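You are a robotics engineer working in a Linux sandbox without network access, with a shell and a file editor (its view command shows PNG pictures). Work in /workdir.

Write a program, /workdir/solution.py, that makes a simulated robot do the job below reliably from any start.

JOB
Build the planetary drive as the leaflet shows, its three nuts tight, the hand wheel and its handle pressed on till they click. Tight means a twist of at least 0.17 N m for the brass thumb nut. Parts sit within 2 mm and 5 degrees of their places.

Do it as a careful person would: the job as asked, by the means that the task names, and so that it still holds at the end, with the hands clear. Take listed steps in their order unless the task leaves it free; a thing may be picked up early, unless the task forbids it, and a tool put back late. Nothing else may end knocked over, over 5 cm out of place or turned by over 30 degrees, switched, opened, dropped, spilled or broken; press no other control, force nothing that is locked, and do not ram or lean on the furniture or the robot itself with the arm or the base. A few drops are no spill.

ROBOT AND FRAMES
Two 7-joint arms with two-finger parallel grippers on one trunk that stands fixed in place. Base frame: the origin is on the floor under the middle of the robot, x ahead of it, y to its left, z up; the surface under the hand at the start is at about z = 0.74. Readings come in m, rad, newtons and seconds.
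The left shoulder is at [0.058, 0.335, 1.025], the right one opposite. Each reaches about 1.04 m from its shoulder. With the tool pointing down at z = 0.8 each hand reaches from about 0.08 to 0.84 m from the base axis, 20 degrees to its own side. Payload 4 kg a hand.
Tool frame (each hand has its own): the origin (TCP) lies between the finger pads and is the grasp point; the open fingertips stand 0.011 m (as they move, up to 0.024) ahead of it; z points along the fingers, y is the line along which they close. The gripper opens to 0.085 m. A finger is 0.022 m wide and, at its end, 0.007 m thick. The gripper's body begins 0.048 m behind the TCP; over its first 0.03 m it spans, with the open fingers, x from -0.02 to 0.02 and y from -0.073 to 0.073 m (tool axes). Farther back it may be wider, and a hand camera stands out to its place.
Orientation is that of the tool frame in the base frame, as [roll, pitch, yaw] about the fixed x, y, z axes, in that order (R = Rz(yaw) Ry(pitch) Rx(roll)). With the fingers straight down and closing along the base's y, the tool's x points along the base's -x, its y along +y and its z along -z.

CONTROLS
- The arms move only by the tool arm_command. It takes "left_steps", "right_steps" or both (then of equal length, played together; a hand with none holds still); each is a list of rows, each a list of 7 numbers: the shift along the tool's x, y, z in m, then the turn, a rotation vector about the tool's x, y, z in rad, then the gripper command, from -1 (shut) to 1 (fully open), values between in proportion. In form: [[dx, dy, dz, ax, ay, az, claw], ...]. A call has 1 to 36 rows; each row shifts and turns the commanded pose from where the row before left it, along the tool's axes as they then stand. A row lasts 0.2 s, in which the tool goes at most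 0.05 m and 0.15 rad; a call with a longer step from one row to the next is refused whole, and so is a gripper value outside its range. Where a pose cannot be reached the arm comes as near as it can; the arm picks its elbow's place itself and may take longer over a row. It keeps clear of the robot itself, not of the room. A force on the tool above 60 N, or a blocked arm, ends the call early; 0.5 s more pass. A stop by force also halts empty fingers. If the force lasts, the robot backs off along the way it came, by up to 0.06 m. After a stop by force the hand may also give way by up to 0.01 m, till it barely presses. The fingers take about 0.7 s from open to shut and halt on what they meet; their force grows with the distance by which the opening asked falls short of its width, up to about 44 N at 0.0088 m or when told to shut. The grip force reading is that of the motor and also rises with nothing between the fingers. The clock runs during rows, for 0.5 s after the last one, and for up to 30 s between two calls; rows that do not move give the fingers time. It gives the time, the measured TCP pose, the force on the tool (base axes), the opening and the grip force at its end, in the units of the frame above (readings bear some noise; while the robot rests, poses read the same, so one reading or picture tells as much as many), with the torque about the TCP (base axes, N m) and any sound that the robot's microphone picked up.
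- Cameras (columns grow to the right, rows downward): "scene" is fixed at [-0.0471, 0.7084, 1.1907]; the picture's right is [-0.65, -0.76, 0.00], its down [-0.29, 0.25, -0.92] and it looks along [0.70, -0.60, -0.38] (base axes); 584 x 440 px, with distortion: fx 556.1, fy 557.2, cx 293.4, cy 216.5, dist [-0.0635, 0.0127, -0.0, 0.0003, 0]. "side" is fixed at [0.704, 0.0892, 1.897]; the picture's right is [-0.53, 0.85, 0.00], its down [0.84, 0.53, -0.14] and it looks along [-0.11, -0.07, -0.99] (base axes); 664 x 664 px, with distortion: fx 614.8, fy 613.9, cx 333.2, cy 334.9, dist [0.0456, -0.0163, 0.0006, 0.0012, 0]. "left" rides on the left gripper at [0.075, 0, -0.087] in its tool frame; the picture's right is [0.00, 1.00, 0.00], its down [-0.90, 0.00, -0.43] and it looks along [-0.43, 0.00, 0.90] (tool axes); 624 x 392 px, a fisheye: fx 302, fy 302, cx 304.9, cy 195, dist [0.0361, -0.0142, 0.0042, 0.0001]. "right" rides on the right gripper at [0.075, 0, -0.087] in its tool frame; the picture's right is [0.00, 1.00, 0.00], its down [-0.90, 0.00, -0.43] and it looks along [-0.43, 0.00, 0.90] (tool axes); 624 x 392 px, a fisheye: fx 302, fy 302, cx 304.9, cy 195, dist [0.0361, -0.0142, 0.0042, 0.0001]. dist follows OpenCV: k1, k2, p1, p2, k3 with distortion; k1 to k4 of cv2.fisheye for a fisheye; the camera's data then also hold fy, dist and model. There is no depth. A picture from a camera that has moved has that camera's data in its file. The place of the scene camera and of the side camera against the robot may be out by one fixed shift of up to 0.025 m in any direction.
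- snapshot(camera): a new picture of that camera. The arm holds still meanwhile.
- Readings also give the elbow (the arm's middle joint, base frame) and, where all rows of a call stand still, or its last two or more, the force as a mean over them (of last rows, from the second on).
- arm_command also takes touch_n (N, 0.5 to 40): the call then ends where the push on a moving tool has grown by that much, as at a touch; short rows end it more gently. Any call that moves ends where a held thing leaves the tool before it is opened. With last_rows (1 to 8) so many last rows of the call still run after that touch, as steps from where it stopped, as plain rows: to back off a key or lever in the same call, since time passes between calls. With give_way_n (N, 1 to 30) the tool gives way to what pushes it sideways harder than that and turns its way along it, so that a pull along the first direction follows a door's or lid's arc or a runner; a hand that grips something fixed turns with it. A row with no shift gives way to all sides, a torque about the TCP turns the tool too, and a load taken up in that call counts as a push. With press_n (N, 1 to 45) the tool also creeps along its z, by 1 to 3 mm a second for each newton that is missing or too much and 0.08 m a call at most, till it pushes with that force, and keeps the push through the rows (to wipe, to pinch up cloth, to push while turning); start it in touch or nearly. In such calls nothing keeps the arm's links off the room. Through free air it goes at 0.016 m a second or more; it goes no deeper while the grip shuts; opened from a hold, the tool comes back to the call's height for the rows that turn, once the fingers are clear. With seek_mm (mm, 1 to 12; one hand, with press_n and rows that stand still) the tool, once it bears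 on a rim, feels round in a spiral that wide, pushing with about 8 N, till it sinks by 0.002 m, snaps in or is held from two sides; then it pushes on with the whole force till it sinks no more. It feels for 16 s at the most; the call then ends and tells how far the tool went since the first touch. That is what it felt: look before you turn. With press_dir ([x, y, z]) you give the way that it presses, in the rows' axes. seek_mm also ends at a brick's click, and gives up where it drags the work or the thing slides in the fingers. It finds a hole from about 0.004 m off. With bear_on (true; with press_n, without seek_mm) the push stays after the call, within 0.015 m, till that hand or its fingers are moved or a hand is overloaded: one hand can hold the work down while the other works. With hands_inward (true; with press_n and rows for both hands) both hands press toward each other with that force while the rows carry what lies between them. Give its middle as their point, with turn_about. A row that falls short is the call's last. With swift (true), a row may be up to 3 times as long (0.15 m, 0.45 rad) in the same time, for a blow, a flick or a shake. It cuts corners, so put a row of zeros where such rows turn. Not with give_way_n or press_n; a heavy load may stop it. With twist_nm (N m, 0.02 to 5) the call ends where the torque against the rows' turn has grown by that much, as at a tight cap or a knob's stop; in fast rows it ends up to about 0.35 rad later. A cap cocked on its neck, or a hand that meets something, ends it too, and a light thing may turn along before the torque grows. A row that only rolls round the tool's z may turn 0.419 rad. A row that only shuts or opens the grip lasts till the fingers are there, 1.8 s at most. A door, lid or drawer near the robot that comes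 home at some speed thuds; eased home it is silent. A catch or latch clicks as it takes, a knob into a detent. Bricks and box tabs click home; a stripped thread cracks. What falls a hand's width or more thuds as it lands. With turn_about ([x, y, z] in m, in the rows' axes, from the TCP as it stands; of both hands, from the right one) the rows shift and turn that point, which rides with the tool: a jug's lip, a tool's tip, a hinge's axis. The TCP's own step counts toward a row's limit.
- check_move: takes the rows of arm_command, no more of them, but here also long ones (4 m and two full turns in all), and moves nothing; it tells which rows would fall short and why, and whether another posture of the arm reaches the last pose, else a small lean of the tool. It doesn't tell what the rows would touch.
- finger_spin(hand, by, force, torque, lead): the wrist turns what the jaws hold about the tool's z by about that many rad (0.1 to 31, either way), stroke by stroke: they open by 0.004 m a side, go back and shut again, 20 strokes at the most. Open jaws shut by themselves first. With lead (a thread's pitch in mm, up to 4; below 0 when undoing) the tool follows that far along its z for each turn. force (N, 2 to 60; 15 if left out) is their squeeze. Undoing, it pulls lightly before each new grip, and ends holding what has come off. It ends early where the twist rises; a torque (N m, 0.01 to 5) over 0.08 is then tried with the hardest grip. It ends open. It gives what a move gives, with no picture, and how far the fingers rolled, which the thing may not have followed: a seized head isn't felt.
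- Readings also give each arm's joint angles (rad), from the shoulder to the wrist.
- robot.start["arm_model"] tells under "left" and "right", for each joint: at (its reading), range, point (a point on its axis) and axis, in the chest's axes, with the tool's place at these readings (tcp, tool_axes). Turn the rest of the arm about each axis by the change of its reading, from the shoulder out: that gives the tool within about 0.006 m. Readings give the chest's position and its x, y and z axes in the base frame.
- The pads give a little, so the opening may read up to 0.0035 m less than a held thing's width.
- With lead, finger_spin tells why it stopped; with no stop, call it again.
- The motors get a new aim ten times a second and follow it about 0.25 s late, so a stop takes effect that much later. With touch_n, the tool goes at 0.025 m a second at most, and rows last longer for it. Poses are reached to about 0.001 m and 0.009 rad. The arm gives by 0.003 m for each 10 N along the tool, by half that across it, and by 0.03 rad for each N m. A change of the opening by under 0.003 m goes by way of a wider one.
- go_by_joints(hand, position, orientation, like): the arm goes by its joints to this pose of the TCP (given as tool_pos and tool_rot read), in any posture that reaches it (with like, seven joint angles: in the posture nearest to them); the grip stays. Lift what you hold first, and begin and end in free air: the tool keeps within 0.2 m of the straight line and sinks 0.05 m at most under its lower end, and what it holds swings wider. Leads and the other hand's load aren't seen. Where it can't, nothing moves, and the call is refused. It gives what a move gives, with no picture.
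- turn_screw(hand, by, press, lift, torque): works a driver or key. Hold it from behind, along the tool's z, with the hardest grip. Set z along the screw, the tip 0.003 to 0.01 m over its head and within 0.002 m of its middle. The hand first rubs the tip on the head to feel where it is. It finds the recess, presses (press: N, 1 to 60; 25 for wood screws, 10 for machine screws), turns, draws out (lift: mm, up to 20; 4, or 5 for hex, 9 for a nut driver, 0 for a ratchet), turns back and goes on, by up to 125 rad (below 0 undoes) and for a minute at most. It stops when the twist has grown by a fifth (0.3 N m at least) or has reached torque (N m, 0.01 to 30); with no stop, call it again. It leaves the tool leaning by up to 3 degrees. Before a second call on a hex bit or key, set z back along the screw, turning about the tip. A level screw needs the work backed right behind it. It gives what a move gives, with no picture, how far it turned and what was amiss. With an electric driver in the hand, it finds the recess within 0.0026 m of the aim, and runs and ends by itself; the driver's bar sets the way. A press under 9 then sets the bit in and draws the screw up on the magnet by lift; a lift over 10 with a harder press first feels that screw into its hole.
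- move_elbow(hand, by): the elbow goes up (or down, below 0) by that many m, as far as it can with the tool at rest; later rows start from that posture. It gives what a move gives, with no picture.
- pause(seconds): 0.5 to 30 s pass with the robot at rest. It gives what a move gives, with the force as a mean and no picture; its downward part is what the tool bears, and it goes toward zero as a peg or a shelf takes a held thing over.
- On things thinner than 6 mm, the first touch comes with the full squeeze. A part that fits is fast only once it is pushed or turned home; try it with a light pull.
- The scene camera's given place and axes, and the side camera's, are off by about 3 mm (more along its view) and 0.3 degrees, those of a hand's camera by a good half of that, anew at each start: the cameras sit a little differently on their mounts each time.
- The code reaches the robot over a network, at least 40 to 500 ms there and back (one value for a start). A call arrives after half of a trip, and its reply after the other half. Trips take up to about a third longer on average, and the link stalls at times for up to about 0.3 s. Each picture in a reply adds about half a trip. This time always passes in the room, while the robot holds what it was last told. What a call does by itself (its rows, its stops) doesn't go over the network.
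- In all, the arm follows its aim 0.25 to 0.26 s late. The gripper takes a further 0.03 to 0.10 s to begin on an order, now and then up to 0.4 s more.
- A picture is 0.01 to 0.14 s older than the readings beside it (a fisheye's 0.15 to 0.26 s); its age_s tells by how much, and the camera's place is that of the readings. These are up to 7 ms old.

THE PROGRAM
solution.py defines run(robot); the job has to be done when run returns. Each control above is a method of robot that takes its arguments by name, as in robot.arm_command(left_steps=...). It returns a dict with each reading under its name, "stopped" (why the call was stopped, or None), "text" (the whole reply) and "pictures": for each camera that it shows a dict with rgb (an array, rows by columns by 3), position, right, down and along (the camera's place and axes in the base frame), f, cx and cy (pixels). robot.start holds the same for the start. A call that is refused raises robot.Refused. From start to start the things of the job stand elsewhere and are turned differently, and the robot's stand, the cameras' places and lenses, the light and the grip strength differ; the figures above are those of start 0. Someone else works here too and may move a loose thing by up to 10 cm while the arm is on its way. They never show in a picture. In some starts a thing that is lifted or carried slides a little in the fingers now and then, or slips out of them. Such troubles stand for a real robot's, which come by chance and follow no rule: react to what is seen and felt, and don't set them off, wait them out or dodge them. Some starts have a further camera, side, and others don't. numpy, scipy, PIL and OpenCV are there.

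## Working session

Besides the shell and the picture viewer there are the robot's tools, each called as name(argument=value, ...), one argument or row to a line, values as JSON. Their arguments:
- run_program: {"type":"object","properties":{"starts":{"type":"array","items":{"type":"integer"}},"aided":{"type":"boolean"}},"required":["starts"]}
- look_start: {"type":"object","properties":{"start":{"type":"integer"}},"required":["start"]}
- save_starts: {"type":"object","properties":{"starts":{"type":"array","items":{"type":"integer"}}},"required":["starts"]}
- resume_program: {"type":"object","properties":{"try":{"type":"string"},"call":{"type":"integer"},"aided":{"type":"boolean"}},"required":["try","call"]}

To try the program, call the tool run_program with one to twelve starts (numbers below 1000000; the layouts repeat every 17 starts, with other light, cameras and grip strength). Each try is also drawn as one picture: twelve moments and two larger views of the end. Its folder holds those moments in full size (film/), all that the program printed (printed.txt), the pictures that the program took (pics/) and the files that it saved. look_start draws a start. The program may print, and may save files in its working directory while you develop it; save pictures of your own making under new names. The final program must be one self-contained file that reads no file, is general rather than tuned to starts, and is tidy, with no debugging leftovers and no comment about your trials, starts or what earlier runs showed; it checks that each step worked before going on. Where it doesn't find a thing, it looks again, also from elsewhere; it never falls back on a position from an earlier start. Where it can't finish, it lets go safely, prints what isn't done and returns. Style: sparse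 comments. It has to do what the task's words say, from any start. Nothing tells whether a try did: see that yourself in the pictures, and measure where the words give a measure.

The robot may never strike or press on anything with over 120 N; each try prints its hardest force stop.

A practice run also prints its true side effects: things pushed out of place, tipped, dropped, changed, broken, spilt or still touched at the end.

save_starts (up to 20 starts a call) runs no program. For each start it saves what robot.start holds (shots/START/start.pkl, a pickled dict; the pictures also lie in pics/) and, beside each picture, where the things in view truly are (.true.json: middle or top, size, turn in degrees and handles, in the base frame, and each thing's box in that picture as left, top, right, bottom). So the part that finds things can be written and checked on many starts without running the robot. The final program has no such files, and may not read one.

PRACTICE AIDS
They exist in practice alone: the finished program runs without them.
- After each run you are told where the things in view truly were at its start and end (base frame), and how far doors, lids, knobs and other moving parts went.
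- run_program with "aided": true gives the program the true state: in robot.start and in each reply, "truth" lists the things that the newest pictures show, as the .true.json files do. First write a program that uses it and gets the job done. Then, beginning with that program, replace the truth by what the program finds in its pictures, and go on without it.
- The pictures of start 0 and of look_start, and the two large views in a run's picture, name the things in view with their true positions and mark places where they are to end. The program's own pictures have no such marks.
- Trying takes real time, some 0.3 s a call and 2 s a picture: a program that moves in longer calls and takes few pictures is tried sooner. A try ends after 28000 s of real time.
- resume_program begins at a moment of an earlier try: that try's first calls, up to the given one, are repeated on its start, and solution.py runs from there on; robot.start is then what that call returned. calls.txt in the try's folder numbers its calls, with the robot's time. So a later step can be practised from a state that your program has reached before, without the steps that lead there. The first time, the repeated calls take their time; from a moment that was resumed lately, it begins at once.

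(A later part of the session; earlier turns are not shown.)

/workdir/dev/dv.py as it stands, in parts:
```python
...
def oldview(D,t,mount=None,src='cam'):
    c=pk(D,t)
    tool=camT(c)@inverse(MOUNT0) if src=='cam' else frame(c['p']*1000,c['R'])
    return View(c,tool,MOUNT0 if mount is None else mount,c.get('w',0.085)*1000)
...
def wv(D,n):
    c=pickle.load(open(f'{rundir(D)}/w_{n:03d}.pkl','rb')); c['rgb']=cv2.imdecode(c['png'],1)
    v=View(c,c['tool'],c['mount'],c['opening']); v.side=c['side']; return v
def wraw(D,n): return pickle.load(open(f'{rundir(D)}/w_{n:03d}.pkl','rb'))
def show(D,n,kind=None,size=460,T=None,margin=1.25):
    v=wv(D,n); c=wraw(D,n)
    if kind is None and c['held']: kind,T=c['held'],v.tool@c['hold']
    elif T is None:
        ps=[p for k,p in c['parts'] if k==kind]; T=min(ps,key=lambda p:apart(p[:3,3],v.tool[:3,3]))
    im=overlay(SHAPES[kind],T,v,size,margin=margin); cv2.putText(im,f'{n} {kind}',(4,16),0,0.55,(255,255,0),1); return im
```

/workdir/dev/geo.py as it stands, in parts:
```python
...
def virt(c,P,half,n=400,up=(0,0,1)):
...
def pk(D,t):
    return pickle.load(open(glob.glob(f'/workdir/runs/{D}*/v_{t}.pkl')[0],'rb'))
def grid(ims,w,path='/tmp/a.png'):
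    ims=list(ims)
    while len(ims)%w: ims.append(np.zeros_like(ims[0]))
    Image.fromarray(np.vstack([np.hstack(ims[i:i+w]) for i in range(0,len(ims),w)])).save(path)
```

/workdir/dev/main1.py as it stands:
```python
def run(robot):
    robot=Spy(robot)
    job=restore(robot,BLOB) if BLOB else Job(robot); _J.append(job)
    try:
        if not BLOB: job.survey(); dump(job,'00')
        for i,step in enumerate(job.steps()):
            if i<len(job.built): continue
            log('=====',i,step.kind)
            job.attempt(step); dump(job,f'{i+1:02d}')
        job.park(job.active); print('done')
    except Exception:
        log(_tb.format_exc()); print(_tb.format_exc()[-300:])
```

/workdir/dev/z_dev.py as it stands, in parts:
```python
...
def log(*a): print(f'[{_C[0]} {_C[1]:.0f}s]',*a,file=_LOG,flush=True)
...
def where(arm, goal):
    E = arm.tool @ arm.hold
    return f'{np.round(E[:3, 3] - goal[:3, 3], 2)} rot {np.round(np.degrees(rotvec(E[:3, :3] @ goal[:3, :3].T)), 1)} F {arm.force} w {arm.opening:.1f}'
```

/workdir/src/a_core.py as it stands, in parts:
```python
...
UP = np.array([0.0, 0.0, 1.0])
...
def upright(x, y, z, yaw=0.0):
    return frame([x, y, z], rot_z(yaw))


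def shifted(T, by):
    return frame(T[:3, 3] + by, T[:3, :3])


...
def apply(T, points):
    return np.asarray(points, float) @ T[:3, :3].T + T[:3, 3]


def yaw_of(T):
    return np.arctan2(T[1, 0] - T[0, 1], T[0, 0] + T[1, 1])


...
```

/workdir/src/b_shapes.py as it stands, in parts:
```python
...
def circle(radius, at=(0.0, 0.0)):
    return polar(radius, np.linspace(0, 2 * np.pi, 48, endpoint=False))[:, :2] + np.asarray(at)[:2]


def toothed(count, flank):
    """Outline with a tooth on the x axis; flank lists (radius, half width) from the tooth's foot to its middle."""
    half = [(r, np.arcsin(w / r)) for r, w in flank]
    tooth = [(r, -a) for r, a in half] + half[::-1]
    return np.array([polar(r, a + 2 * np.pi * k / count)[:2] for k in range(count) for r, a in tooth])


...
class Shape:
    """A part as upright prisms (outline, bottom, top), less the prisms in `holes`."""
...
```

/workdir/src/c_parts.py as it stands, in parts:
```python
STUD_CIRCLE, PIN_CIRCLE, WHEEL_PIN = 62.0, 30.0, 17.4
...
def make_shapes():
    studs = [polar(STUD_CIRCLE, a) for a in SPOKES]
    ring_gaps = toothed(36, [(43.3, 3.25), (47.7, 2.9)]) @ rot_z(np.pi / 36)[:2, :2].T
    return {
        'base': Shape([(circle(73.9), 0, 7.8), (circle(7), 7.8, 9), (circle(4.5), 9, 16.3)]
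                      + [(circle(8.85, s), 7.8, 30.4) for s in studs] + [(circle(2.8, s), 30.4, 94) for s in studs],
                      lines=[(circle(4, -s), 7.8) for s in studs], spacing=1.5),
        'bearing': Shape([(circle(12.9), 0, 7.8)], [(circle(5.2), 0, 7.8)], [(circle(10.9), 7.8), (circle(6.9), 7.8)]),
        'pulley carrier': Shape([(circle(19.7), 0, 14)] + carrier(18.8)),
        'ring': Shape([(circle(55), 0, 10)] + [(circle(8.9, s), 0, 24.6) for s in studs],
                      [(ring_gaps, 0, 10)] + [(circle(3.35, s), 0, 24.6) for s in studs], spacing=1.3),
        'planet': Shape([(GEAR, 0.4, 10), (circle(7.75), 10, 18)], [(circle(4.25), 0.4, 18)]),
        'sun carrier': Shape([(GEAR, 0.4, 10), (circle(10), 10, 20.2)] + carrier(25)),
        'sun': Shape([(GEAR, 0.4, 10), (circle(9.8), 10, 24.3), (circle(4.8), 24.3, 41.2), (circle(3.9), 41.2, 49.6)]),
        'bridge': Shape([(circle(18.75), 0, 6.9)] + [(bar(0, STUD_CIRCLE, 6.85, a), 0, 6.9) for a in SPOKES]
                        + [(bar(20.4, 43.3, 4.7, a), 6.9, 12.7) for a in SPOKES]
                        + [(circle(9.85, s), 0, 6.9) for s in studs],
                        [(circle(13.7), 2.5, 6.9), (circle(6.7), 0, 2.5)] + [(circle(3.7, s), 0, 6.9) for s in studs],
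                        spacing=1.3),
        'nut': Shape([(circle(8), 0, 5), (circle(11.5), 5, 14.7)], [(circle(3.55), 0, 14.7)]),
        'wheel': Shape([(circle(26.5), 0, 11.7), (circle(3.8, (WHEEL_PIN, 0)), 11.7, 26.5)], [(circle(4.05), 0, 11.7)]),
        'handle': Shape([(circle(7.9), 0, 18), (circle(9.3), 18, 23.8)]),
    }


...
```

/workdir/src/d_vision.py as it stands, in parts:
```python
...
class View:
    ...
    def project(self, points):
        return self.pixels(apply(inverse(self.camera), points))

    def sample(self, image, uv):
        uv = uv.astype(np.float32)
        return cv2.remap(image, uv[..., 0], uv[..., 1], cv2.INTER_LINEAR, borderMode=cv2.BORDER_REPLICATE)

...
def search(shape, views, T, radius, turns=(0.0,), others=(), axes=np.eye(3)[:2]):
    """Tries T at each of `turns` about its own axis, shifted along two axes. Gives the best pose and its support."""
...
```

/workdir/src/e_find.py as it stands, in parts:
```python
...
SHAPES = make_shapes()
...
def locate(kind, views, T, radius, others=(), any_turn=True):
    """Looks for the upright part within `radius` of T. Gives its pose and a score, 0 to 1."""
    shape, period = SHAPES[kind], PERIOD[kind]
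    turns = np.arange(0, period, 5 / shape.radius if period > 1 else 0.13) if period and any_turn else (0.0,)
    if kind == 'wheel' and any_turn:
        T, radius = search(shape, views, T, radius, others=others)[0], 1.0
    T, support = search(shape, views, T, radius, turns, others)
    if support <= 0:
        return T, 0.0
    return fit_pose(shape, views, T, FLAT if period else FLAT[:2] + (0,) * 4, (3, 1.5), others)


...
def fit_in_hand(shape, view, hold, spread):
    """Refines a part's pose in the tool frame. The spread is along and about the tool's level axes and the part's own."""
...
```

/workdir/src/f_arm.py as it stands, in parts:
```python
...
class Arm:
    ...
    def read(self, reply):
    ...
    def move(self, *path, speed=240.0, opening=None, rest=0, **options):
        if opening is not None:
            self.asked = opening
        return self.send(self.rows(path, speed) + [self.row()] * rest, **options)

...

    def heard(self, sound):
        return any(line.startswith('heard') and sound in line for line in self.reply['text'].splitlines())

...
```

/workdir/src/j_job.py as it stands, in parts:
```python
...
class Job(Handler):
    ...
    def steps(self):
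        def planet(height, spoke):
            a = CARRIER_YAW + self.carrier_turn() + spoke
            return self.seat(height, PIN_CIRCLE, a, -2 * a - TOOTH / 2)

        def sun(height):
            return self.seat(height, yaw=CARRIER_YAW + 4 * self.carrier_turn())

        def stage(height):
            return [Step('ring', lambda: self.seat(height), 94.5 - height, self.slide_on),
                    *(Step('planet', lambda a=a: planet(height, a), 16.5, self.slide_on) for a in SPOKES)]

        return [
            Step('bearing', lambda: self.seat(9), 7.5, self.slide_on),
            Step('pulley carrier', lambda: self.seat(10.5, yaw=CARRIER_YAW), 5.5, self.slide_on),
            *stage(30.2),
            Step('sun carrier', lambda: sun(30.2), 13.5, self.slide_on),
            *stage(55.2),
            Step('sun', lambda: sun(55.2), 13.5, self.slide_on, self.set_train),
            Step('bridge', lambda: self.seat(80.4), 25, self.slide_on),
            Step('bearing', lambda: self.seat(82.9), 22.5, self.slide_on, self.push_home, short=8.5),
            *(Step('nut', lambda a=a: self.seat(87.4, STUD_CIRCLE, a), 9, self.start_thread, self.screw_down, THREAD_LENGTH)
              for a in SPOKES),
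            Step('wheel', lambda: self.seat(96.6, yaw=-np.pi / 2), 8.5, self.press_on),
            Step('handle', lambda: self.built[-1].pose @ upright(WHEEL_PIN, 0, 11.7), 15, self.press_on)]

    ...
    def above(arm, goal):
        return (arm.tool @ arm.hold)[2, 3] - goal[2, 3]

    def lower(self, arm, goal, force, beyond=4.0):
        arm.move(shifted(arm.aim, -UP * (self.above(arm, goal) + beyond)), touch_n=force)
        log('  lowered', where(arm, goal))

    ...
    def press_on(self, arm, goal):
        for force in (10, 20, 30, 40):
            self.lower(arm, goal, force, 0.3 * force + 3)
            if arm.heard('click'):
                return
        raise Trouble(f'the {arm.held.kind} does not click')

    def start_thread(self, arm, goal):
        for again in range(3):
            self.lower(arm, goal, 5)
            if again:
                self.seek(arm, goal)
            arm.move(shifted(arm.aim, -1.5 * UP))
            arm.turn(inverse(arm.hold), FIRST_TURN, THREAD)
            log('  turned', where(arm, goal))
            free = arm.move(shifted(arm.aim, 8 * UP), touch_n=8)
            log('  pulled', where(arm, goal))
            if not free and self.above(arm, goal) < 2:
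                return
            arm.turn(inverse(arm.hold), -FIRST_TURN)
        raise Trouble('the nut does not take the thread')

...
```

```bash
cd /workdir; grep -v -e look -e ' \. ' -e 'hold [fm][io]' runs/017_start17/log.txt | cut -c1-200
```

```text
[327 0s] ===== 14 nut
[327 0s] direct [3.4, 3.4, inf]
[327 0s] pick nut right [440. -50. 740.] yaw -2.62 lean 12
[329 476s]   seen [0.1 0.4 0. ] score 0.57 colour 0.99
[333 480s]   gripped 23.9 err [-0.3 -0.6 -0.3] F [-0.5 -0.6  0.1]
[336 485s]   hold free [-0.58 -0.4   0.21] [0.  0.3 0. ] score 0.51
[338 487s]   over seat: yaw -2.35 lean 12 miss 0.30 [-0.17 -0.25  5.66] rot [-0.   0.1 -0. ] F [-0.5 -0.2 -0.5] w 23.9
[339 489s]    ! arm_command ['stopped in row 1 (right hand): touch']
[339 489s]   lowered [-0.21  0.4   0.05] rot [-0.1  0.2 -0. ] F [0.7 0.1 0.1] w 23.9
[341 492s]   turned [-0.09  0.4  -0.2 ] rot [  0.3  -0.3 -51.1] F [3.1 3.5 1. ] w 23.9
[342 493s]    ! arm_command ['stopped in row 1 (right hand): touch']
[342 493s]   pulled [-0.22  0.42 -0.22] rot [  0.2  -0.1 -51.1] F [0.4 1.5 1.3] w 23.9
[346 497s]   built nut [0.16 0.41 0.11] yaw 0.0 score 0.61
[346 497s]   strokes left 0.24 3.984054893497494 1.4840548934974938
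[354 517s]   stroke 2.50 at 5.43 tool 6.6 w 23.5 F [3.8 0.8 0.6]
[358 528s]   stroke 2.50 at 5.03 tool 6.0 w 23.5 F [-0.7  2.8 -0.1]
[364 540s]   stroke 2.50 at 4.64 tool 5.9 w 23.5 F [ 4.7 -0.1  0.1]
[370 553s]   stroke 2.49 at 4.24 tool 5.6 w 24.0 F [ 1.3  1.8 -0.7]
[376 566s]   stroke 2.50 at 3.84 tool 5.1 w 23.4 F [ 2.5 -1.8 -0.3]
[381 577s]   stroke 2.50 at 3.44 tool 4.6 w 23.5 F [0.7 1.3 2.5]
[386 588s]   stroke 2.51 at 3.05 tool 5.1 w 24.0 F [ 0.4 -3.4  1.1]
[391 600s]   stroke 2.50 at 2.65 tool 3.8 w 23.9 F [4.5 0.2 0.5]
[397 613s]   stroke 2.49 at 2.25 tool 2.9 w 23.3 F [ 3.8 -1.5 -0.8]
[403 626s]   stroke 2.50 at 1.85 tool 3.2 w 23.4 F [0.5 3.2 0.5]
[409 638s]   stroke 2.50 at 1.45 tool 1.6 w 23.7 F [1.7 1.7 0.4]
[415 650s]   stroke 2.50 at 1.06 tool 2.6 w 24.2 F [3.1 2.2 2. ]
[420 662s]   stroke 2.51 at 0.66 tool 2.7 w 23.0 F [-0.5  1.2  0.9]
[425 674s]   stroke 2.50 at 0.26 tool 2.0 w 23.0 F [ 6.1 -2.9  0.4]
[431 686s]    ! arm_command ['stopped in row 15 (left hand): the torque grew by the amount asked; the commanded pose is now the measured one']
[431 686s]   stroke 1.92 at -0.05 tool 2.9 w 23.7 F [ 1.3  1.3 -0.4]
[438 710s]    ! finger_spin ['fingers rolled: 0.279', 'strokes: 1', 'stopped: the grip shut on nothing']
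[440 723s]    ! finger_spin ['fingers rolled: 0.035', 'strokes: 2', 'stopped: the twist at the wrist rose to the torque asked for']
[440 723s]   tight at -0.05
[443 726s]   built nut [0.02 0.35 0.43] yaw 0.0 score 0.51
[443 726s] STATE 15 call 443
[443 726s] ===== 15 nut
[443 726s] direct [5.4, inf]
[443 726s] pick nut right [ 839. -242.  740.] yaw -3.4 lean 12
[446 736s]   seen [0.6 0.5 0. ] score 0.51 colour 0.98
[451 742s]   gripped 23.9 err [-0.9 -1.8  0.1] F [-0.4  0.1 -1. ]
[454 747s]   hold free [-0.4  -0.38  0.56] [ 0.  -0.6 -0. ] score 0.47
[460 752s]   over seat: yaw -2.88 lean 12 miss 1.01 [-1.   -0.14  5.34] rot [-0.2  0.4  0.1] F [-0.5 -0.1 -0.6] w 23.9
[461 753s]    ! arm_command ['stopped in row 1 (right hand): touch']
[461 753s]   lowered [-0.5   0.36  0.24] rot [-0.2  0.4  0.1] F [-0.5  0.1  0.2] w 23.9
[463 756s]   turned [-0.03  0.28  0.08] rot [ -0.   -0.2 -51.3] F [1.9 2.4 2.6] w 23.9
[464 757s]    ! arm_command ['stopped in row 1 (right hand): touch']
[464 757s]   pulled [-0.03  0.28  0.08] rot [ -0.   -0.2 -51.4] F [3.3 2.  1.3] w 23.9
[468 762s]   built nut [0.15 0.07 0.13] yaw 0.0 score 0.61
[468 762s]   strokes left 0.0 4.70278920354511 -0.19721079645489198
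[475 780s]   stroke 4.90 at 5.05 tool 5.7 w 23.5 F [ 0.9 -3.5  0.5]
[480 793s]   stroke 4.91 at 4.27 tool 3.3 w 23.3 F [-2.7 -0.1  1.4]
[484 806s]   stroke 4.89 at 3.49 tool 2.8 w 24.0 F [-1.   0.   1.3]
[488 818s]   stroke 4.91 at 2.71 tool 1.4 w 23.7 F [-0.7 -1.  -0.1]
[494 832s]   stroke 4.91 at 1.93 tool 1.2 w 23.3 F [-2.3 -1.1  2.1]
[498 843s]   stroke 4.90 at 1.15 tool -0.9 w 24.1 F [-2.7  0.1 -0.4]
[502 855s]   stroke 4.91 at 0.37 tool -1.9 w 23.6 F [-5.6 -0.5  0.3]
[507 867s]    ! arm_command ['stopped in row 8 (left hand): the torque grew by the amount asked; the commanded pose is now the measured one']
[507 867s]   stroke 2.61 at -0.05 tool -0.6 w 23.2 F [-0.8  0.6 -0.7]
[511 884s]    ! finger_spin ['fingers rolled: 0.279', 'strokes: 2', 'stopped: the twist at the wrist rose to the torque asked for']
[511 884s]   tight at -0.05
[514 888s]   built nut [-0.5  -0.2  -0.58] yaw 0.0 score 0.70
[514 888s] STATE 16 call 514
[514 888s] ===== 16 nut
[514 888s] direct [inf]
[514 888s] relay [9.8]
[514 888s] pick nut right [ 929. -316.  740.] yaw -3.4 lean 30
[517 897s]   seen [ 1.5 -1.   0. ] score 0.59 colour 0.94
[522 903s]   gripped 23.7 err [ 0.3  0.6 -2.1] F [ 0.2 -0.5 -0.2]
[523 904s] set down at [505.  40. 740.]
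[525 913s]    ! arm_command ['stopped in row 1 (right hand): touch']
[525 913s]   down [-2.3 -0.8 -0. ] stopped in row 1 (right hand): the force on the tool changed by as much as was asked; the commanded pose now lies on the row's line, as far along as the tool got
[527 915s] direct [0.2]
[527 915s] pick nut right [503.  39. 740.] yaw -3.4 lean 0
[529 916s]   seen [-0.2 -0.3  0. ] score 0.60 colour 0.95
[535 923s]   gripped 23.1 err [ 0.1  0.9 -1. ] F [0.5 0.3 0.1]
[538 927s]   hold free [ 0.41 -0.25  0.28] [ 0.   1.1 -0. ] score 0.63
[539 928s]   over seat: yaw -3.41 lean 0 miss 0.36 [-0.31 -0.18  5.57] rot [-0.2  0.1  0.1] F [ 0.  -0.2 -0.5] w 23.1
[540 929s]   lowered [-0.01  0.52 -0.03] rot [-0.2  0.1  0.2] F [ 0.3 -0.2  3.8] w 23.1
[542 932s]   turned [ 0.21  0.53 -0.32] rot [  0.3  -0.1 -51.3] F [ 1.2 -0.9  7.8] w 23.1
[543 933s]   pulled [ 0.23  0.56 -0.23] rot [  0.3   0.  -51.4] F [ 3.2  1.2 -4.1] w 23.1
[545 936s]    ! arm_command ['stopped in row 1 (right hand): touch']
[545 936s]   lowered [ 0.22  0.44 -0.03] rot [-0.   0.   0.3] F [-0.2  0.2  0.4] w 23.1
[546 943s]    ! arm_command ['the right tool went since the first touch: [-0.0011, -0.0008, 0.0001]', 'stopped in row 3 (right hand): it sank and bears again, or is held from two sides; the commanded 
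[546 943s]   sought [-0.    0.17  0.1 ] rot [ 0.8 -1.3  0.5] F [0.6 0.4 0.7] w 23.1
[548 946s]   turned [ 0.51  0.56 -0.31] rot [  1.2  -1.  -51.3] F [ 2.3 -0.4  3. ] w 23.1
[549 947s]    ! arm_command ['stopped in row 1 (right hand): touch']
[549 947s]   pulled [ 0.51  0.56 -0.31] rot [  1.2  -1.  -51.3] F [1.2 0.  0.1] w 23.1
[553 951s]   built nut [ 0.4  -0.33  0.66] yaw 0.0 score 0.57
[553 951s]   strokes left 0.0 4.555043779870564 -0.34495622012943744
[561 970s]   stroke 4.90 at 5.05 tool 4.3 w 23.0 F [0.5 1.  0.6]
[565 982s]   stroke 4.91 at 4.27 tool 3.1 w 23.7 F [-1.1  2.5  0.5]
[569 995s]   stroke 4.90 at 3.49 tool 2.3 w 24.3 F [-3.5  1.1  1.6]
[574 1008s]   stroke 4.91 at 2.71 tool 2.8 w 23.1 F [ 1.1 -3.3  1.2]
[578 1020s]   stroke 4.90 at 1.93 tool 1.3 w 23.5 F [-0.3 -3.7  1.6]
[583 1035s]   stroke 4.91 at 1.15 tool 0.7 w 23.4 F [-2.4  2.2 -0.3]
[588 1048s]   stroke 4.91 at 0.37 tool -1.2 w 23.4 F [-4.5 -1.5 -0.5]
[592 1059s]    ! arm_command ['stopped in row 8 (left hand): the torque grew by the amount asked; the commanded pose is now the measured one']
[592 1059s]   stroke 2.81 at -0.08 tool -1.4 w 23.3 F [-0.7  0.2  0.5]
[596 1077s]    ! finger_spin ['fingers rolled: 0.175', 'strokes: 2', 'stopped: the twist at the wrist rose to the torque asked for']
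[596 1077s]   tight at -0.08
[599 1080s]   built nut [ 0.01 -0.26 -0.74] yaw 0.0 score 0.69
[599 1080s] STATE 17 call 599
[599 1080s] ===== 17 wheel
[599 1080s] direct [0.4]
[599 1080s] pick wheel left [624. -76. 740.] yaw 3.95 lean 0
[601 1083s]   seen [0.8 0.4 0. ] score 0.42 colour 1.00
[605 1088s]   gripped 54.0 err [-0.8  0.4  0.5] F [-0.3 -0.1 -0.6]
[608 1092s]   hold free [-0.61  0.31  0.26] [-0.   2.8 -0.7] score 0.35
[609 1093s]   over seat: yaw 3.93 lean 0 miss 0.29 [-0.02  0.29 11.57] rot [-0.1  0.   0.2] F [0.  0.6 0.5] w 54.0
[610 1094s]    ! arm_command ['heard: snap']
[610 1094s]   lowered [-0.13 -0.43 -0.53] rot [-0.2 -0.2  0.1] F [0.  0.8 6.7] w 54.0
[611 1095s]   lowered [-0.07 -0.7  -0.53] rot [-0.1 -0.3  0.1] F [-2.   2.7 17.5] w 54.0
[612 1096s]   lowered [ 1.58 -0.81 -4.53] rot [-0.4 -0.7  0. ] F [-3.4  1.5 26.1] w 54.0
[613 1098s]   lowered [ 1.47 -0.8  -6.13] rot [ 0.2 -0.4  0.1] F [-7.5  3.6 38.4] w 54.0
[613 1098s] TROUBLE the wheel does not click
[614 1099s] set down at [505.  40. 740.]
[615 1102s]    ! arm_command ['heard: pop']
[616 1103s]    ! arm_command ['stopped in row 1 (left hand): touch']
[616 1103s]   down [-1.8 -0.1 -3.1] stopped in row 1 (left hand): the force on the tool changed by as much as was asked; the commanded pose now lies on the row's line, as far along as the tool got
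[618 1105s] direct [0.2]
[618 1105s] pick wheel left [503.  40. 740.] yaw 3.93 lean 0
[620 1107s]   seen [-0.1 -0.2  0. ] score 0.44 colour 1.00
[625 1113s]   gripped 54.1 err [0.8 2.  0.2] F [-0.5  0.4 -0.5]
[628 1117s]   hold free [-0.18  0.21  0.3 ] [-0.   1.3 -1.1] score 0.37
[629 1118s]   over seat: yaw 3.91 lean 0 miss 0.35 [-0.17 -0.29 10.97] rot [-0.  -0.2  0. ] F [-0.3 -0.8 -0.3] w 54.1
[630 1120s]    ! arm_command ['heard: snap']
[630 1120s]   lowered [ 0.05  0.25 -0.54] rot [-0.1 -0.5  0. ] F [ 0.  -0.2  4.3] w 54.1
[631 1121s]   lowered [ 0.25  0.32 -0.63] rot [-0.2 -0.5  0. ] F [-1.7  0.6 15.7] w 54.1
[632 1122s]   lowered [ 1.95 -0.18 -4.44] rot [-0.2 -0.7  0. ] F [-4.5  2.3 24.2] w 54.1
[633 1123s]   lowered [ 1.76 -0.1  -5.65] rot [-0.  -0.7  0. ] F [-5.   2.1 36.3] w 54.1
[633 1123s] TROUBLE the wheel does not click
[634 1124s] set down at [505.  40. 740.]
[635 1127s]    ! arm_command ['heard: pop']
[636 1128s]   down [-1.1  0.3 -2.7] None
[638 1130s] direct [0.2]
[638 1130s] pick wheel left [504.  40. 740.] yaw 3.93 lean 0
[640 1132s]   seen [-0.2  0.3  0. ] score 0.44 colour 1.00
[644 1137s]   gripped 54.0 err [-0.4 -0.6 -0. ] F [ 0.3 -0.7  0.3]
[647 1141s]   hold free [-0.98  0.18  0.66] [-0.   1.9 -0.9] score 0.32
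[651 1145s]   over seat: yaw 3.93 lean 0 miss 0.20 [-0.14  0.14 11.47] rot [ 0.   0.  -0.3] F [ 0.2  0.2 -0.6] w 54.0
[652 1146s]    ! arm_command ['heard: snap']
[652 1146s]   lowered [ 0.86 -0.09 -0.63] rot [-0.  -0.2 -0.3] F [-0.8  0.3  8.1] w 54.0
[653 1147s]   lowered [ 1.42 -0.4  -0.93] rot [-0.  -0.4 -0.4] F [-2.1  2.2 20. ] w 54.0
[654 1148s]   lowered [ 1.51 -0.35 -5.23] rot [ 0.1 -0.6 -0.3] F [-5.4  3.6 28.9] w 54.0
[655 1149s]   lowered [ 1.56 -0.3  -5.73] rot [ 0.7 -0.2 -0.2] F [-10.4   6.3  40.3] w 54.0
[655 1149s] TROUBLE the wheel does not click
[656 1150s] set down at [505.  40. 740.]
[657 1153s]    ! arm_command ['heard: pop']
[658 1155s]   down [-0.2  0.5 -2.4] None
[660 1157s] Traceback (most recent call last):
  File "solution.py", line 1518, in run
    job.attempt(step); dump(job,f'{i+1:02d}')
    ~~~~~~~~~~~^^^^^^
  File "solution.py", line 1452, in attempt
    raise Trouble(f'the {step.kind} could not be fitted')
<run_path>.Trouble: the wheel could not be fitted
```

```bash
cd /workdir; grep -n -e look -e 'wheel' runs/017_start17/log.txt | sed -n '12,22p'; cat > /tmp/v.py <<'E'
exec(open('/workdir/dev/dv.py').read())
ims=[]
for n in range(1,30):
    try: c=wraw('017',n)
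    except: break
    if n>=14 and n<=17:
        ims.append(show('017',n,None if c['held'] else 'wheel',size=420))
from geo import virt
for t in ('wheel_top','wheel_obl'):
    c=pk('003',t); ims.append(virt(c,[0.624,-0.076,0.75],0.04,420))
grid(ims,3)
E
python /tmp/v.py
```

```text
105:[553 951s]    (look 12 right) [ 0.7  1.   0.6  0.9 -0.5  1.4 -1.4]
119:[599 1080s]    (look 13 left) [ 0.7  1.   0.7  0.7 -0.6  1.5 -0.9]
122:[599 1080s] ===== 17 wheel
124:[599 1080s] pick wheel left [624. -76. 740.] yaw 3.95 lean 0
125:[601 1083s]    (look 14 left) [ 0.8  1.2  0.7  0.7 -0.7  1.4 -1.2]
128:[608 1092s]    (look 15 left) [ 0.7  1.1  0.7  0.7 -0.6  1.5 -1. ]
138:[613 1098s] TROUBLE the wheel does not click
144:[618 1105s] pick wheel left [503.  40. 740.] yaw 3.93 lean 0
145:[620 1107s]    (look 16 left) [ 1.   0.9  0.7  1.5 -0.7  1.  -0.9]
148:[628 1117s]    (look 17 left) [ 0.7  1.1  0.7  0.7 -0.6  1.5 -1. ]
158:[633 1123s] TROUBLE the wheel does not click
```

View /tmp/a.png

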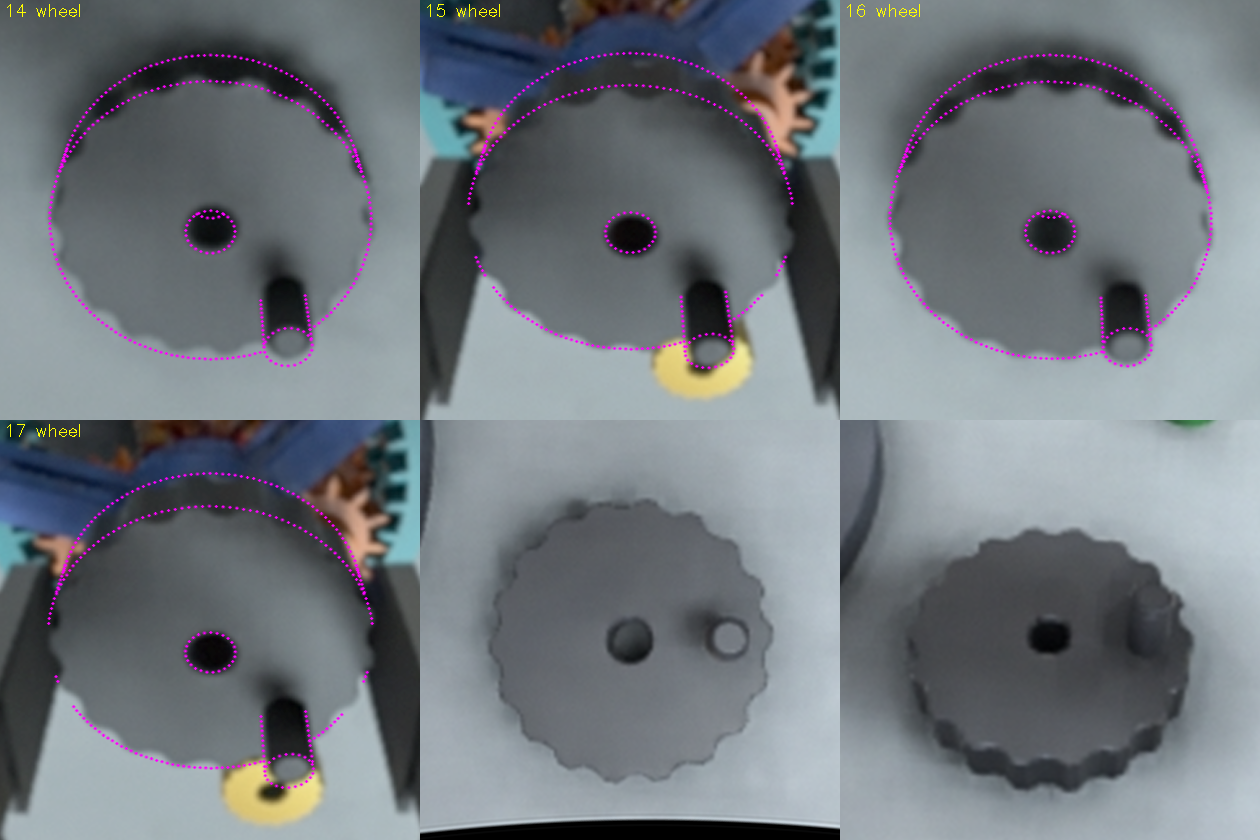

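```bash
cd /workdir; cat > /tmp/v.py <<'E'
exec(open('/workdir/dev/dv.py').read())
ims=[]
for v,T in ((oldview('003','wheel_top'),None),(wv('017',14),[p for k,p in wraw('017',14)['parts'] if k=='wheel'][0]),(wv('017',16),[p for k,p in wraw('017',16)['parts'] if k=='wheel'][0])):
    T0=upright(624,-76,740) if T is None else T
    T,s=locate('wheel',[v],T0,9); print(s,T[:3,3],yaw_of(T))
    a,r=np.meshgrid(np.radians(np.arange(-180,180,0.3)),np.arange(30,22,-0.06))
    P=np.dstack([r*np.cos(a),r*np.sin(a),np.full_like(r,11.7)])
    im=v.sample(v.rgb,v.project(apply(T,P.reshape(-1,3))).reshape(*r.shape,2)).copy()
    im=cv2.normalize(im,None,0,255,cv2.NORM_MINMAX)
    for k in range(0,1200,100): im[:6,k]=(255,0,0)
    for rr in (27,26,25): im[int((30-rr)/0.06),::8]=(255,0,255)
    ims.append(im)
grid(ims,1)
E
python /tmp/v.py
```

```text
0.36839415343378795 [621.91439931 -76.28054407 740.        ] -1.5750707032453402
0.4203552825906401 [624.79433656 -75.37875881 740.        ] -1.5546270473954076
0.43751736425360394 [503.06146132  39.70713161 740.        ] -1.577086991757288
```

View /tmp/a.png

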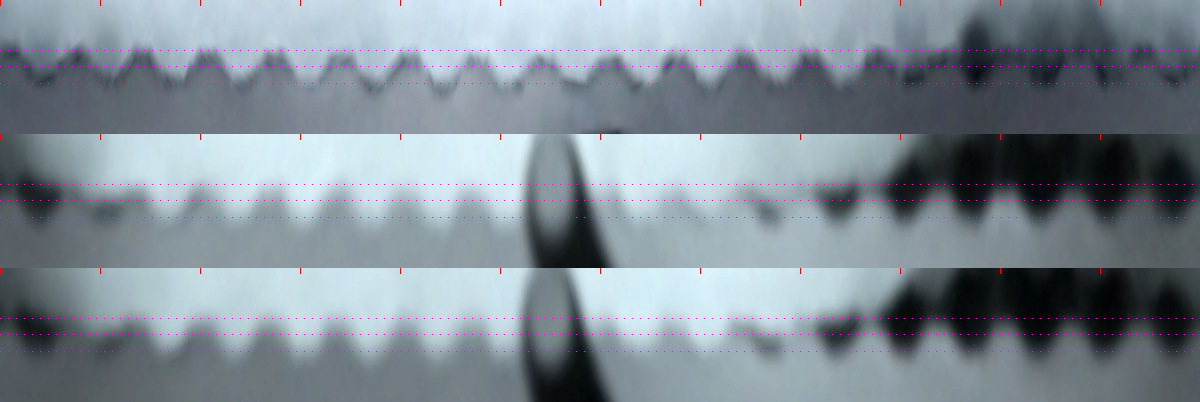

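```bash
cd /workdir; cat > dev/sub.py <<'E'
def sub(f,a,b):
    f='/workdir/src/'+f if '/' not in f else f
    s=open(f).read(); assert s.count(a)==1,(f,s.count(a),a); open(f,'w').write(s.replace(a,b))
def cut(f,a,b,new):
    f='/workdir/src/'+f if '/' not in f else f
    s=open(f).read(); i=s.index(a); j=s.index(b,i) if b else len(s); open(f,'w').write(s[:i]+new+s[j:])
E
python - <<'E'
exec(open('dev/sub.py').read())
sub('c_parts.py',"""Shape([(circle(26.5), 0, 11.7), (circle(3.8, (WHEEL_PIN, 0)), 11.7, 26.5)], [(circle(4.05), 0, 11.7)]),""",
"""Shape([(toothed(18, [(24.7, 3.5), (25.4, 2.3), (26.75, 1.2)]), 0, 11.7),
                        (circle(3.8, (WHEEL_PIN, 0)), 11.7, 26.5)], [(circle(4.05), 0, 11.7)]),""")
sub('e_find.py',"""        T, radius = search(shape, views, T, radius, others=others)[0], 1.0
""","""        T, radius = search(shape, views, T, radius, np.arange(5) * np.pi / 45, others)[0], 1.0
        turns = np.arange(18) * np.pi / 9
""")
sub('f_arm.py',"""    def heard(self, sound):
        return any(line.startswith('heard') and sound in line for line in self.reply['text'].splitlines())""",
"""    def heard(self, *sounds):
        return any(line.startswith('heard') and s in line for line in self.reply['text'].splitlines() for s in sounds)""")
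sub('j_job.py',"""        for force in (10, 20, 30, 40):
            self.lower(arm, goal, force, 0.3 * force + 3)
            if arm.heard('click'):""","""        for force in (12, 10, 10):
            self.lower(arm, goal, force, 10)
            if arm.heard('click', 'snap'):""")
sub('j_job.py',"""            free = arm.move(shifted(arm.aim, 8 * UP), touch_n=8)
            log('  pulled', where(arm, goal))
            if not free and self.above(arm, goal) < 2:""","""            arm.move(shifted(arm.aim, 14 * UP), touch_n=6)
            log('  pulled', where(arm, goal))
            if self.above(arm, goal) < 2:""")
sub('j_job.py',"96.6, yaw","96.3, yaw")
E
cat > /tmp/v.py <<'E'
exec(open('/workdir/dev/dv.py').read())
for v,T in ((oldview('003','wheel_top'),None),(wv('017',14),[p for k,p in wraw('017',14)['parts'] if k=='wheel'][0]),(wv('017',16),[p for k,p in wraw('017',16)['parts'] if k=='wheel'][0])):
    T0=upright(624,-76,740) if T is None else T
    T,s=locate('wheel',[v],T0,9); print(s,T[:3,3],yaw_of(T))
for n in (15,17):
    v=wv('017',n); print(fit_in_hand(SHAPES['wheel'],v,wraw('017',n)['hold'],[1,.5,0,0,0,.05])[1:])
E
python /tmp/v.py; python dev/build.py dev/main1.py runs/017_start17/state_17.pkl
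```

```text
0.43482294229582863 [621.65610262 -76.20195881 740.        ] -1.5376350556791851
0.5317610621643777 [624.71265349 -75.27422327 740.        ] -1.5301201573447996
0.58282960890598 [503.03197358  39.79237351 740.        ] -1.558451525564113
(array([0.68170388, 0.16887163, 0.        , 0.        , 0.        ,
       0.02213611]), 0.45048066230099654)
(array([0.18250137, 0.2174274 , 0.        , 0.        , 0.        ,
       0.01881014]), 0.4434416458646345)
call 599
```

resume_program(
  try="017_start17",
  call=599,
)

```text
start 17: the program ran to its end; ended at 1088 s after 2 calls; force stops 0; side effects: none; picture: runs/018_start17/film.png
truly, at the start (base frame, m): ball bearing middle [0.509, -0.032, 0.744], turned 148.0 degrees; ball bearing middle [0.714, -0.407, 0.744], turned -123.0 degrees; pulley carrier middle [0.525, 0.461, 0.758], turned 170.0 degrees; sun carrier middle [0.763, -0.18, 0.761], turned 162.0 degrees; ring gear middle [0.53, 0.214, 0.752], turned -14.0 degrees; planet gear middle [0.553, -0.172, 0.749], turned 59.0 degrees; planet gear middle [0.497, 0.077, 0.749], turned 150.0 degrees; planet gear middle [0.507, -0.287, 0.749], turned 26.0 degrees; ring gear middle [0.726, 0.253, 0.752], turned -69.0 degrees; planet gear middle [0.559, 0.098, 0.749], turned -92.0 degrees; planet gear middle [0.794, 0.051, 0.749], turned 85.0 degrees; planet gear middle [0.568, -0.364, 0.749], turned -60.0 degrees; sun gear middle [0.636, -0.25, 0.765], turned -54.0 degrees; bearing bridge middle [0.66, 0.44, 0.746], turned 94.0 degrees; brass thumb nut middle [0.93, -0.317, 0.747], turned 83.0 degrees; brass thumb nut middle [0.84, -0.241, 0.747], turned -47.0 degrees
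truly, at the end (base frame, m): ball bearing middle [0.665, 0.039, 0.827], turned -45.0 degrees; pulley carrier middle [0.669, 0.046, 0.769], turned 148.0 degrees; sun carrier middle [0.67, 0.045, 0.791], turned 138.0 degrees; ring gear middle [0.673, 0.04, 0.808], turned -90.0 degrees; planet gear middle [0.681, 0.065, 0.779], turned 50.0 degrees; planet gear middle [0.635, 0.041, 0.779], turned 171.0 degrees; planet gear middle [0.684, 0.062, 0.804], turned 66.0 degrees; ring gear middle [0.673, 0.04, 0.783], turned -90.0 degrees; planet gear middle [0.679, 0.013, 0.779], turned -129.0 degrees; planet gear middle [0.674, 0.011, 0.804], turned 67.0 degrees; planet gear middle [0.635, 0.046, 0.804], turned -113.0 degrees; sun gear middle [0.665, 0.04, 0.82], turned -43.0 degrees; bearing bridge middle [0.657, 0.026, 0.827], turned 150.0 degrees; brass thumb nut middle [0.574, 0.012, 0.747], turned 89.0 degrees; brass thumb nut middle [0.634, 0.094, 0.835], turned -37.0 degrees; brass thumb nut middle [0.727, 0.04, 0.835], turned 155.0 degrees
^^^^^^^^^^^^^^^^^^^
  File "solution.py", line 957, in travel
    self.go(arm, T, opening, rest)
    ~~~~~~~^^^^^^^^^^^^^^^^^^^^^^^
  File "solution.py", line 968, in go
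    raise Trouble(f'the {arm.side} hand was stopped: {arm.reply["stopped"]}')
<run_path>.Trouble: the left hand was stopped: None
```

```bash
cd /workdir; grep -v -e ' \. ' -e 'hold [m][io]' runs/018_start17/log.txt | cut -c1-200
```

```text
[599 0s] ===== 17 wheel
[599 0s] direct [0.4]
[599 0s] pick wheel left [624. -76. 740.] yaw 3.95 lean 0
[600 1081s] TROUBLE the left hand fell short
[601 1088s]    ! arm_command ['left hand out of reach, approached as far as the arm can: row 25 (row 25: joint 7 at its end (1 is at the shoulder); short by 0.004 m and 0.105 rad)']
[601 1088s] Traceback (most recent call last):
  File "solution.py", line 1448, in attempt
    self.fit(step)
    ~~~~~~~~^^^^^^
  File "solution.py", line 1232, in fit
    arm = self.fetch(kind, target)
  File "solution.py", line 1094, in fetch
    self.pick(part, *choice)
    ~~~~~~~~~^^^^^^^^^^^^^^^
  File "solution.py", line 1108, in pick
    self.travel(arm, above, opening=85)
    ~~~~~~~~~~~^^^^^^^^^^^^^^^^^^^^^^^^
  File "solution.py", line 957, in travel
    self.go(arm, T, opening, rest)
    ~~~~~~~^^^^^^^^^^^^^^^^^^^^^^^
  File "solution.py", line 970, in go
    raise Trouble(f'the {arm.side} hand fell short')
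<run_path>.Trouble: the left hand fell short

During handling of the above exception, another exception occurred:

Traceback (most recent call last):
  File "solution.py", line 1520, in run
    job.attempt(step); dump(job,f'{i+1:02d}')
    ~~~~~~~~~~~^^^^^^
  File "solution.py", line 1452, in attempt
    self.recover(step.kind)
    ~~~~~~~~~~~~^^^^^^^^^^^
  File "solution.py", line 1440, in recover
    views = [self.look_from(arm, centre + [0, 0, 170], wound) for wound in (0.1, 1.8, 3.5)]
             ~~~~~~~~~~~~~~^^^^^^^^^^^^^^^^^^^^^^^^^^^^^^^^^^
  File "solution.py", line 979, in look_from
    self.travel(arm, arm.facing(place, wound, pitch), opening=85)
    ~~~~~~~~~~~^^^^^^^^^^^^^^^^^^^^^^^^^^^^^^^^^^^^^^^^^^^^^^^^^^
  File "solution.py", line 957, in travel
    self.go(arm, T, opening, rest)
    ~~~~~~~^^^^^^^^^^^^^^^^^^^^^^^
  File "solution.py", line 968, in go
    raise Trouble(f'the {arm.side} hand was stopped: {arm.reply["stopped"]}')
<run_path>.Trouble: the left hand was stopped: None
```

View /workdir/runs/018_start17/film.png

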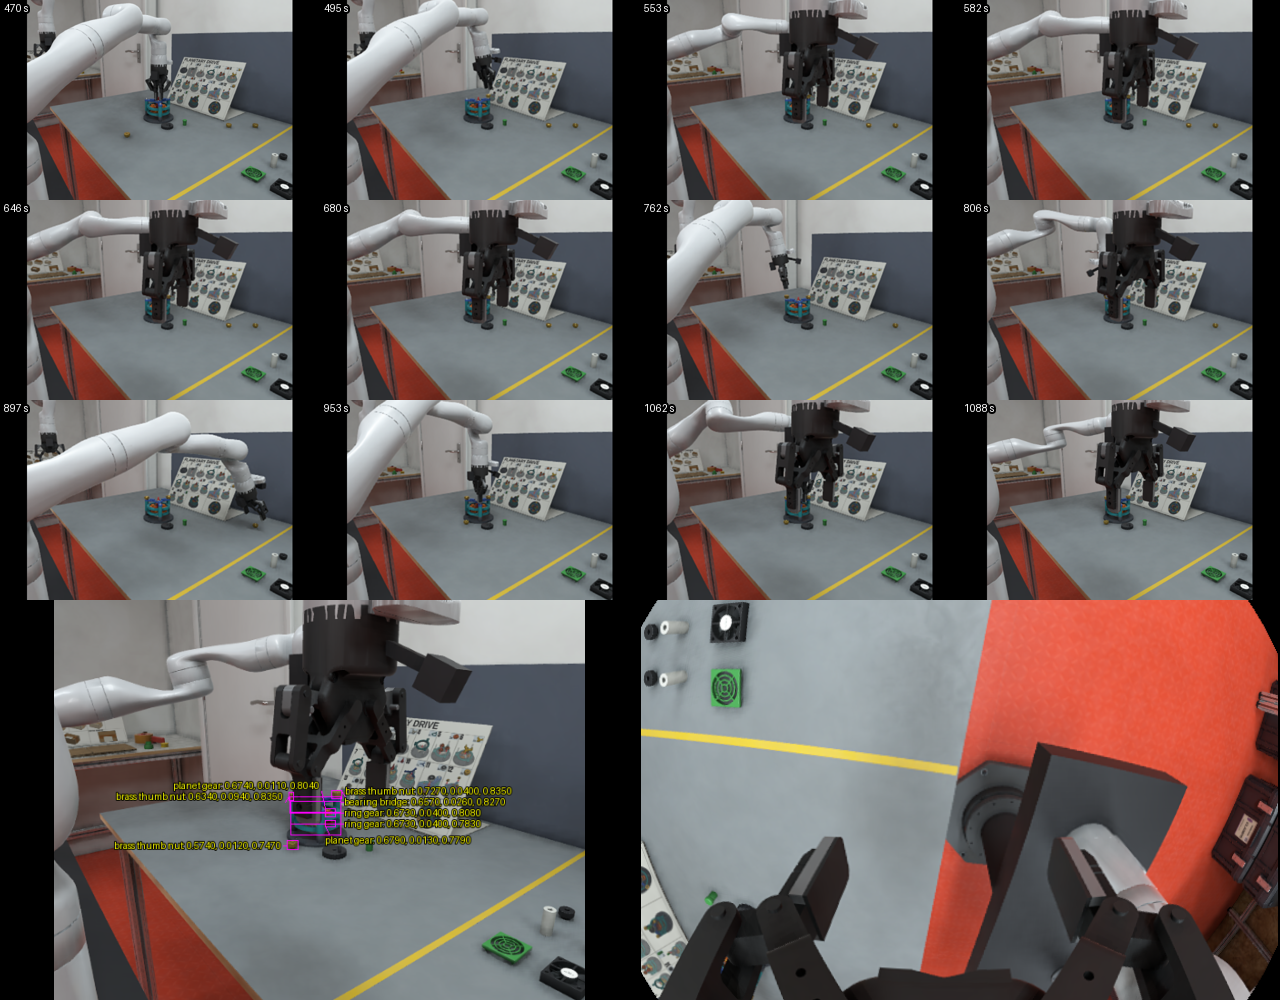

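```bash
cd /workdir; diff <(head -601 runs/017_start17/calls.txt) runs/018_start17/calls.txt | head -20; cat runs/018_start17/printed.txt | head -5; ls runs/018_start17
```

```text
537,601c537,601
< 537 926.6 s arm_command
< 538 926.7 s snapshot
< 539 927.7 s arm_command
< 540 928.7 s arm_command
< 541 929.5 s arm_command
< 542 931.6 s arm_command
< 543 932.6 s arm_command
< 544 934.8 s arm_command
< 545 936.0 s arm_command
< 546 942.8 s arm_command
< 547 943.7 s arm_command
< 548 945.7 s arm_command
< 549 947.0 s arm_command
< 550 948.0 s arm_command
< 551 949.2 s arm_command
< 552 951.3 s arm_command
< 553 951.4 s snapshot
< 554 955.4 s arm_command
< 555 959.8 s arm_command
^^^^^^^^^^^^^^^^^^^
  File "solution.py", line 957, in travel
    self.go(arm, T, opening, rest)
    ~~~~~~~^^^^^^^^^^^^^^^^^^^^^^^
  File "solution.py", line 968, in go
calls.txt
film
film.png
log.txt
pics
printed.txt
solution.py
```

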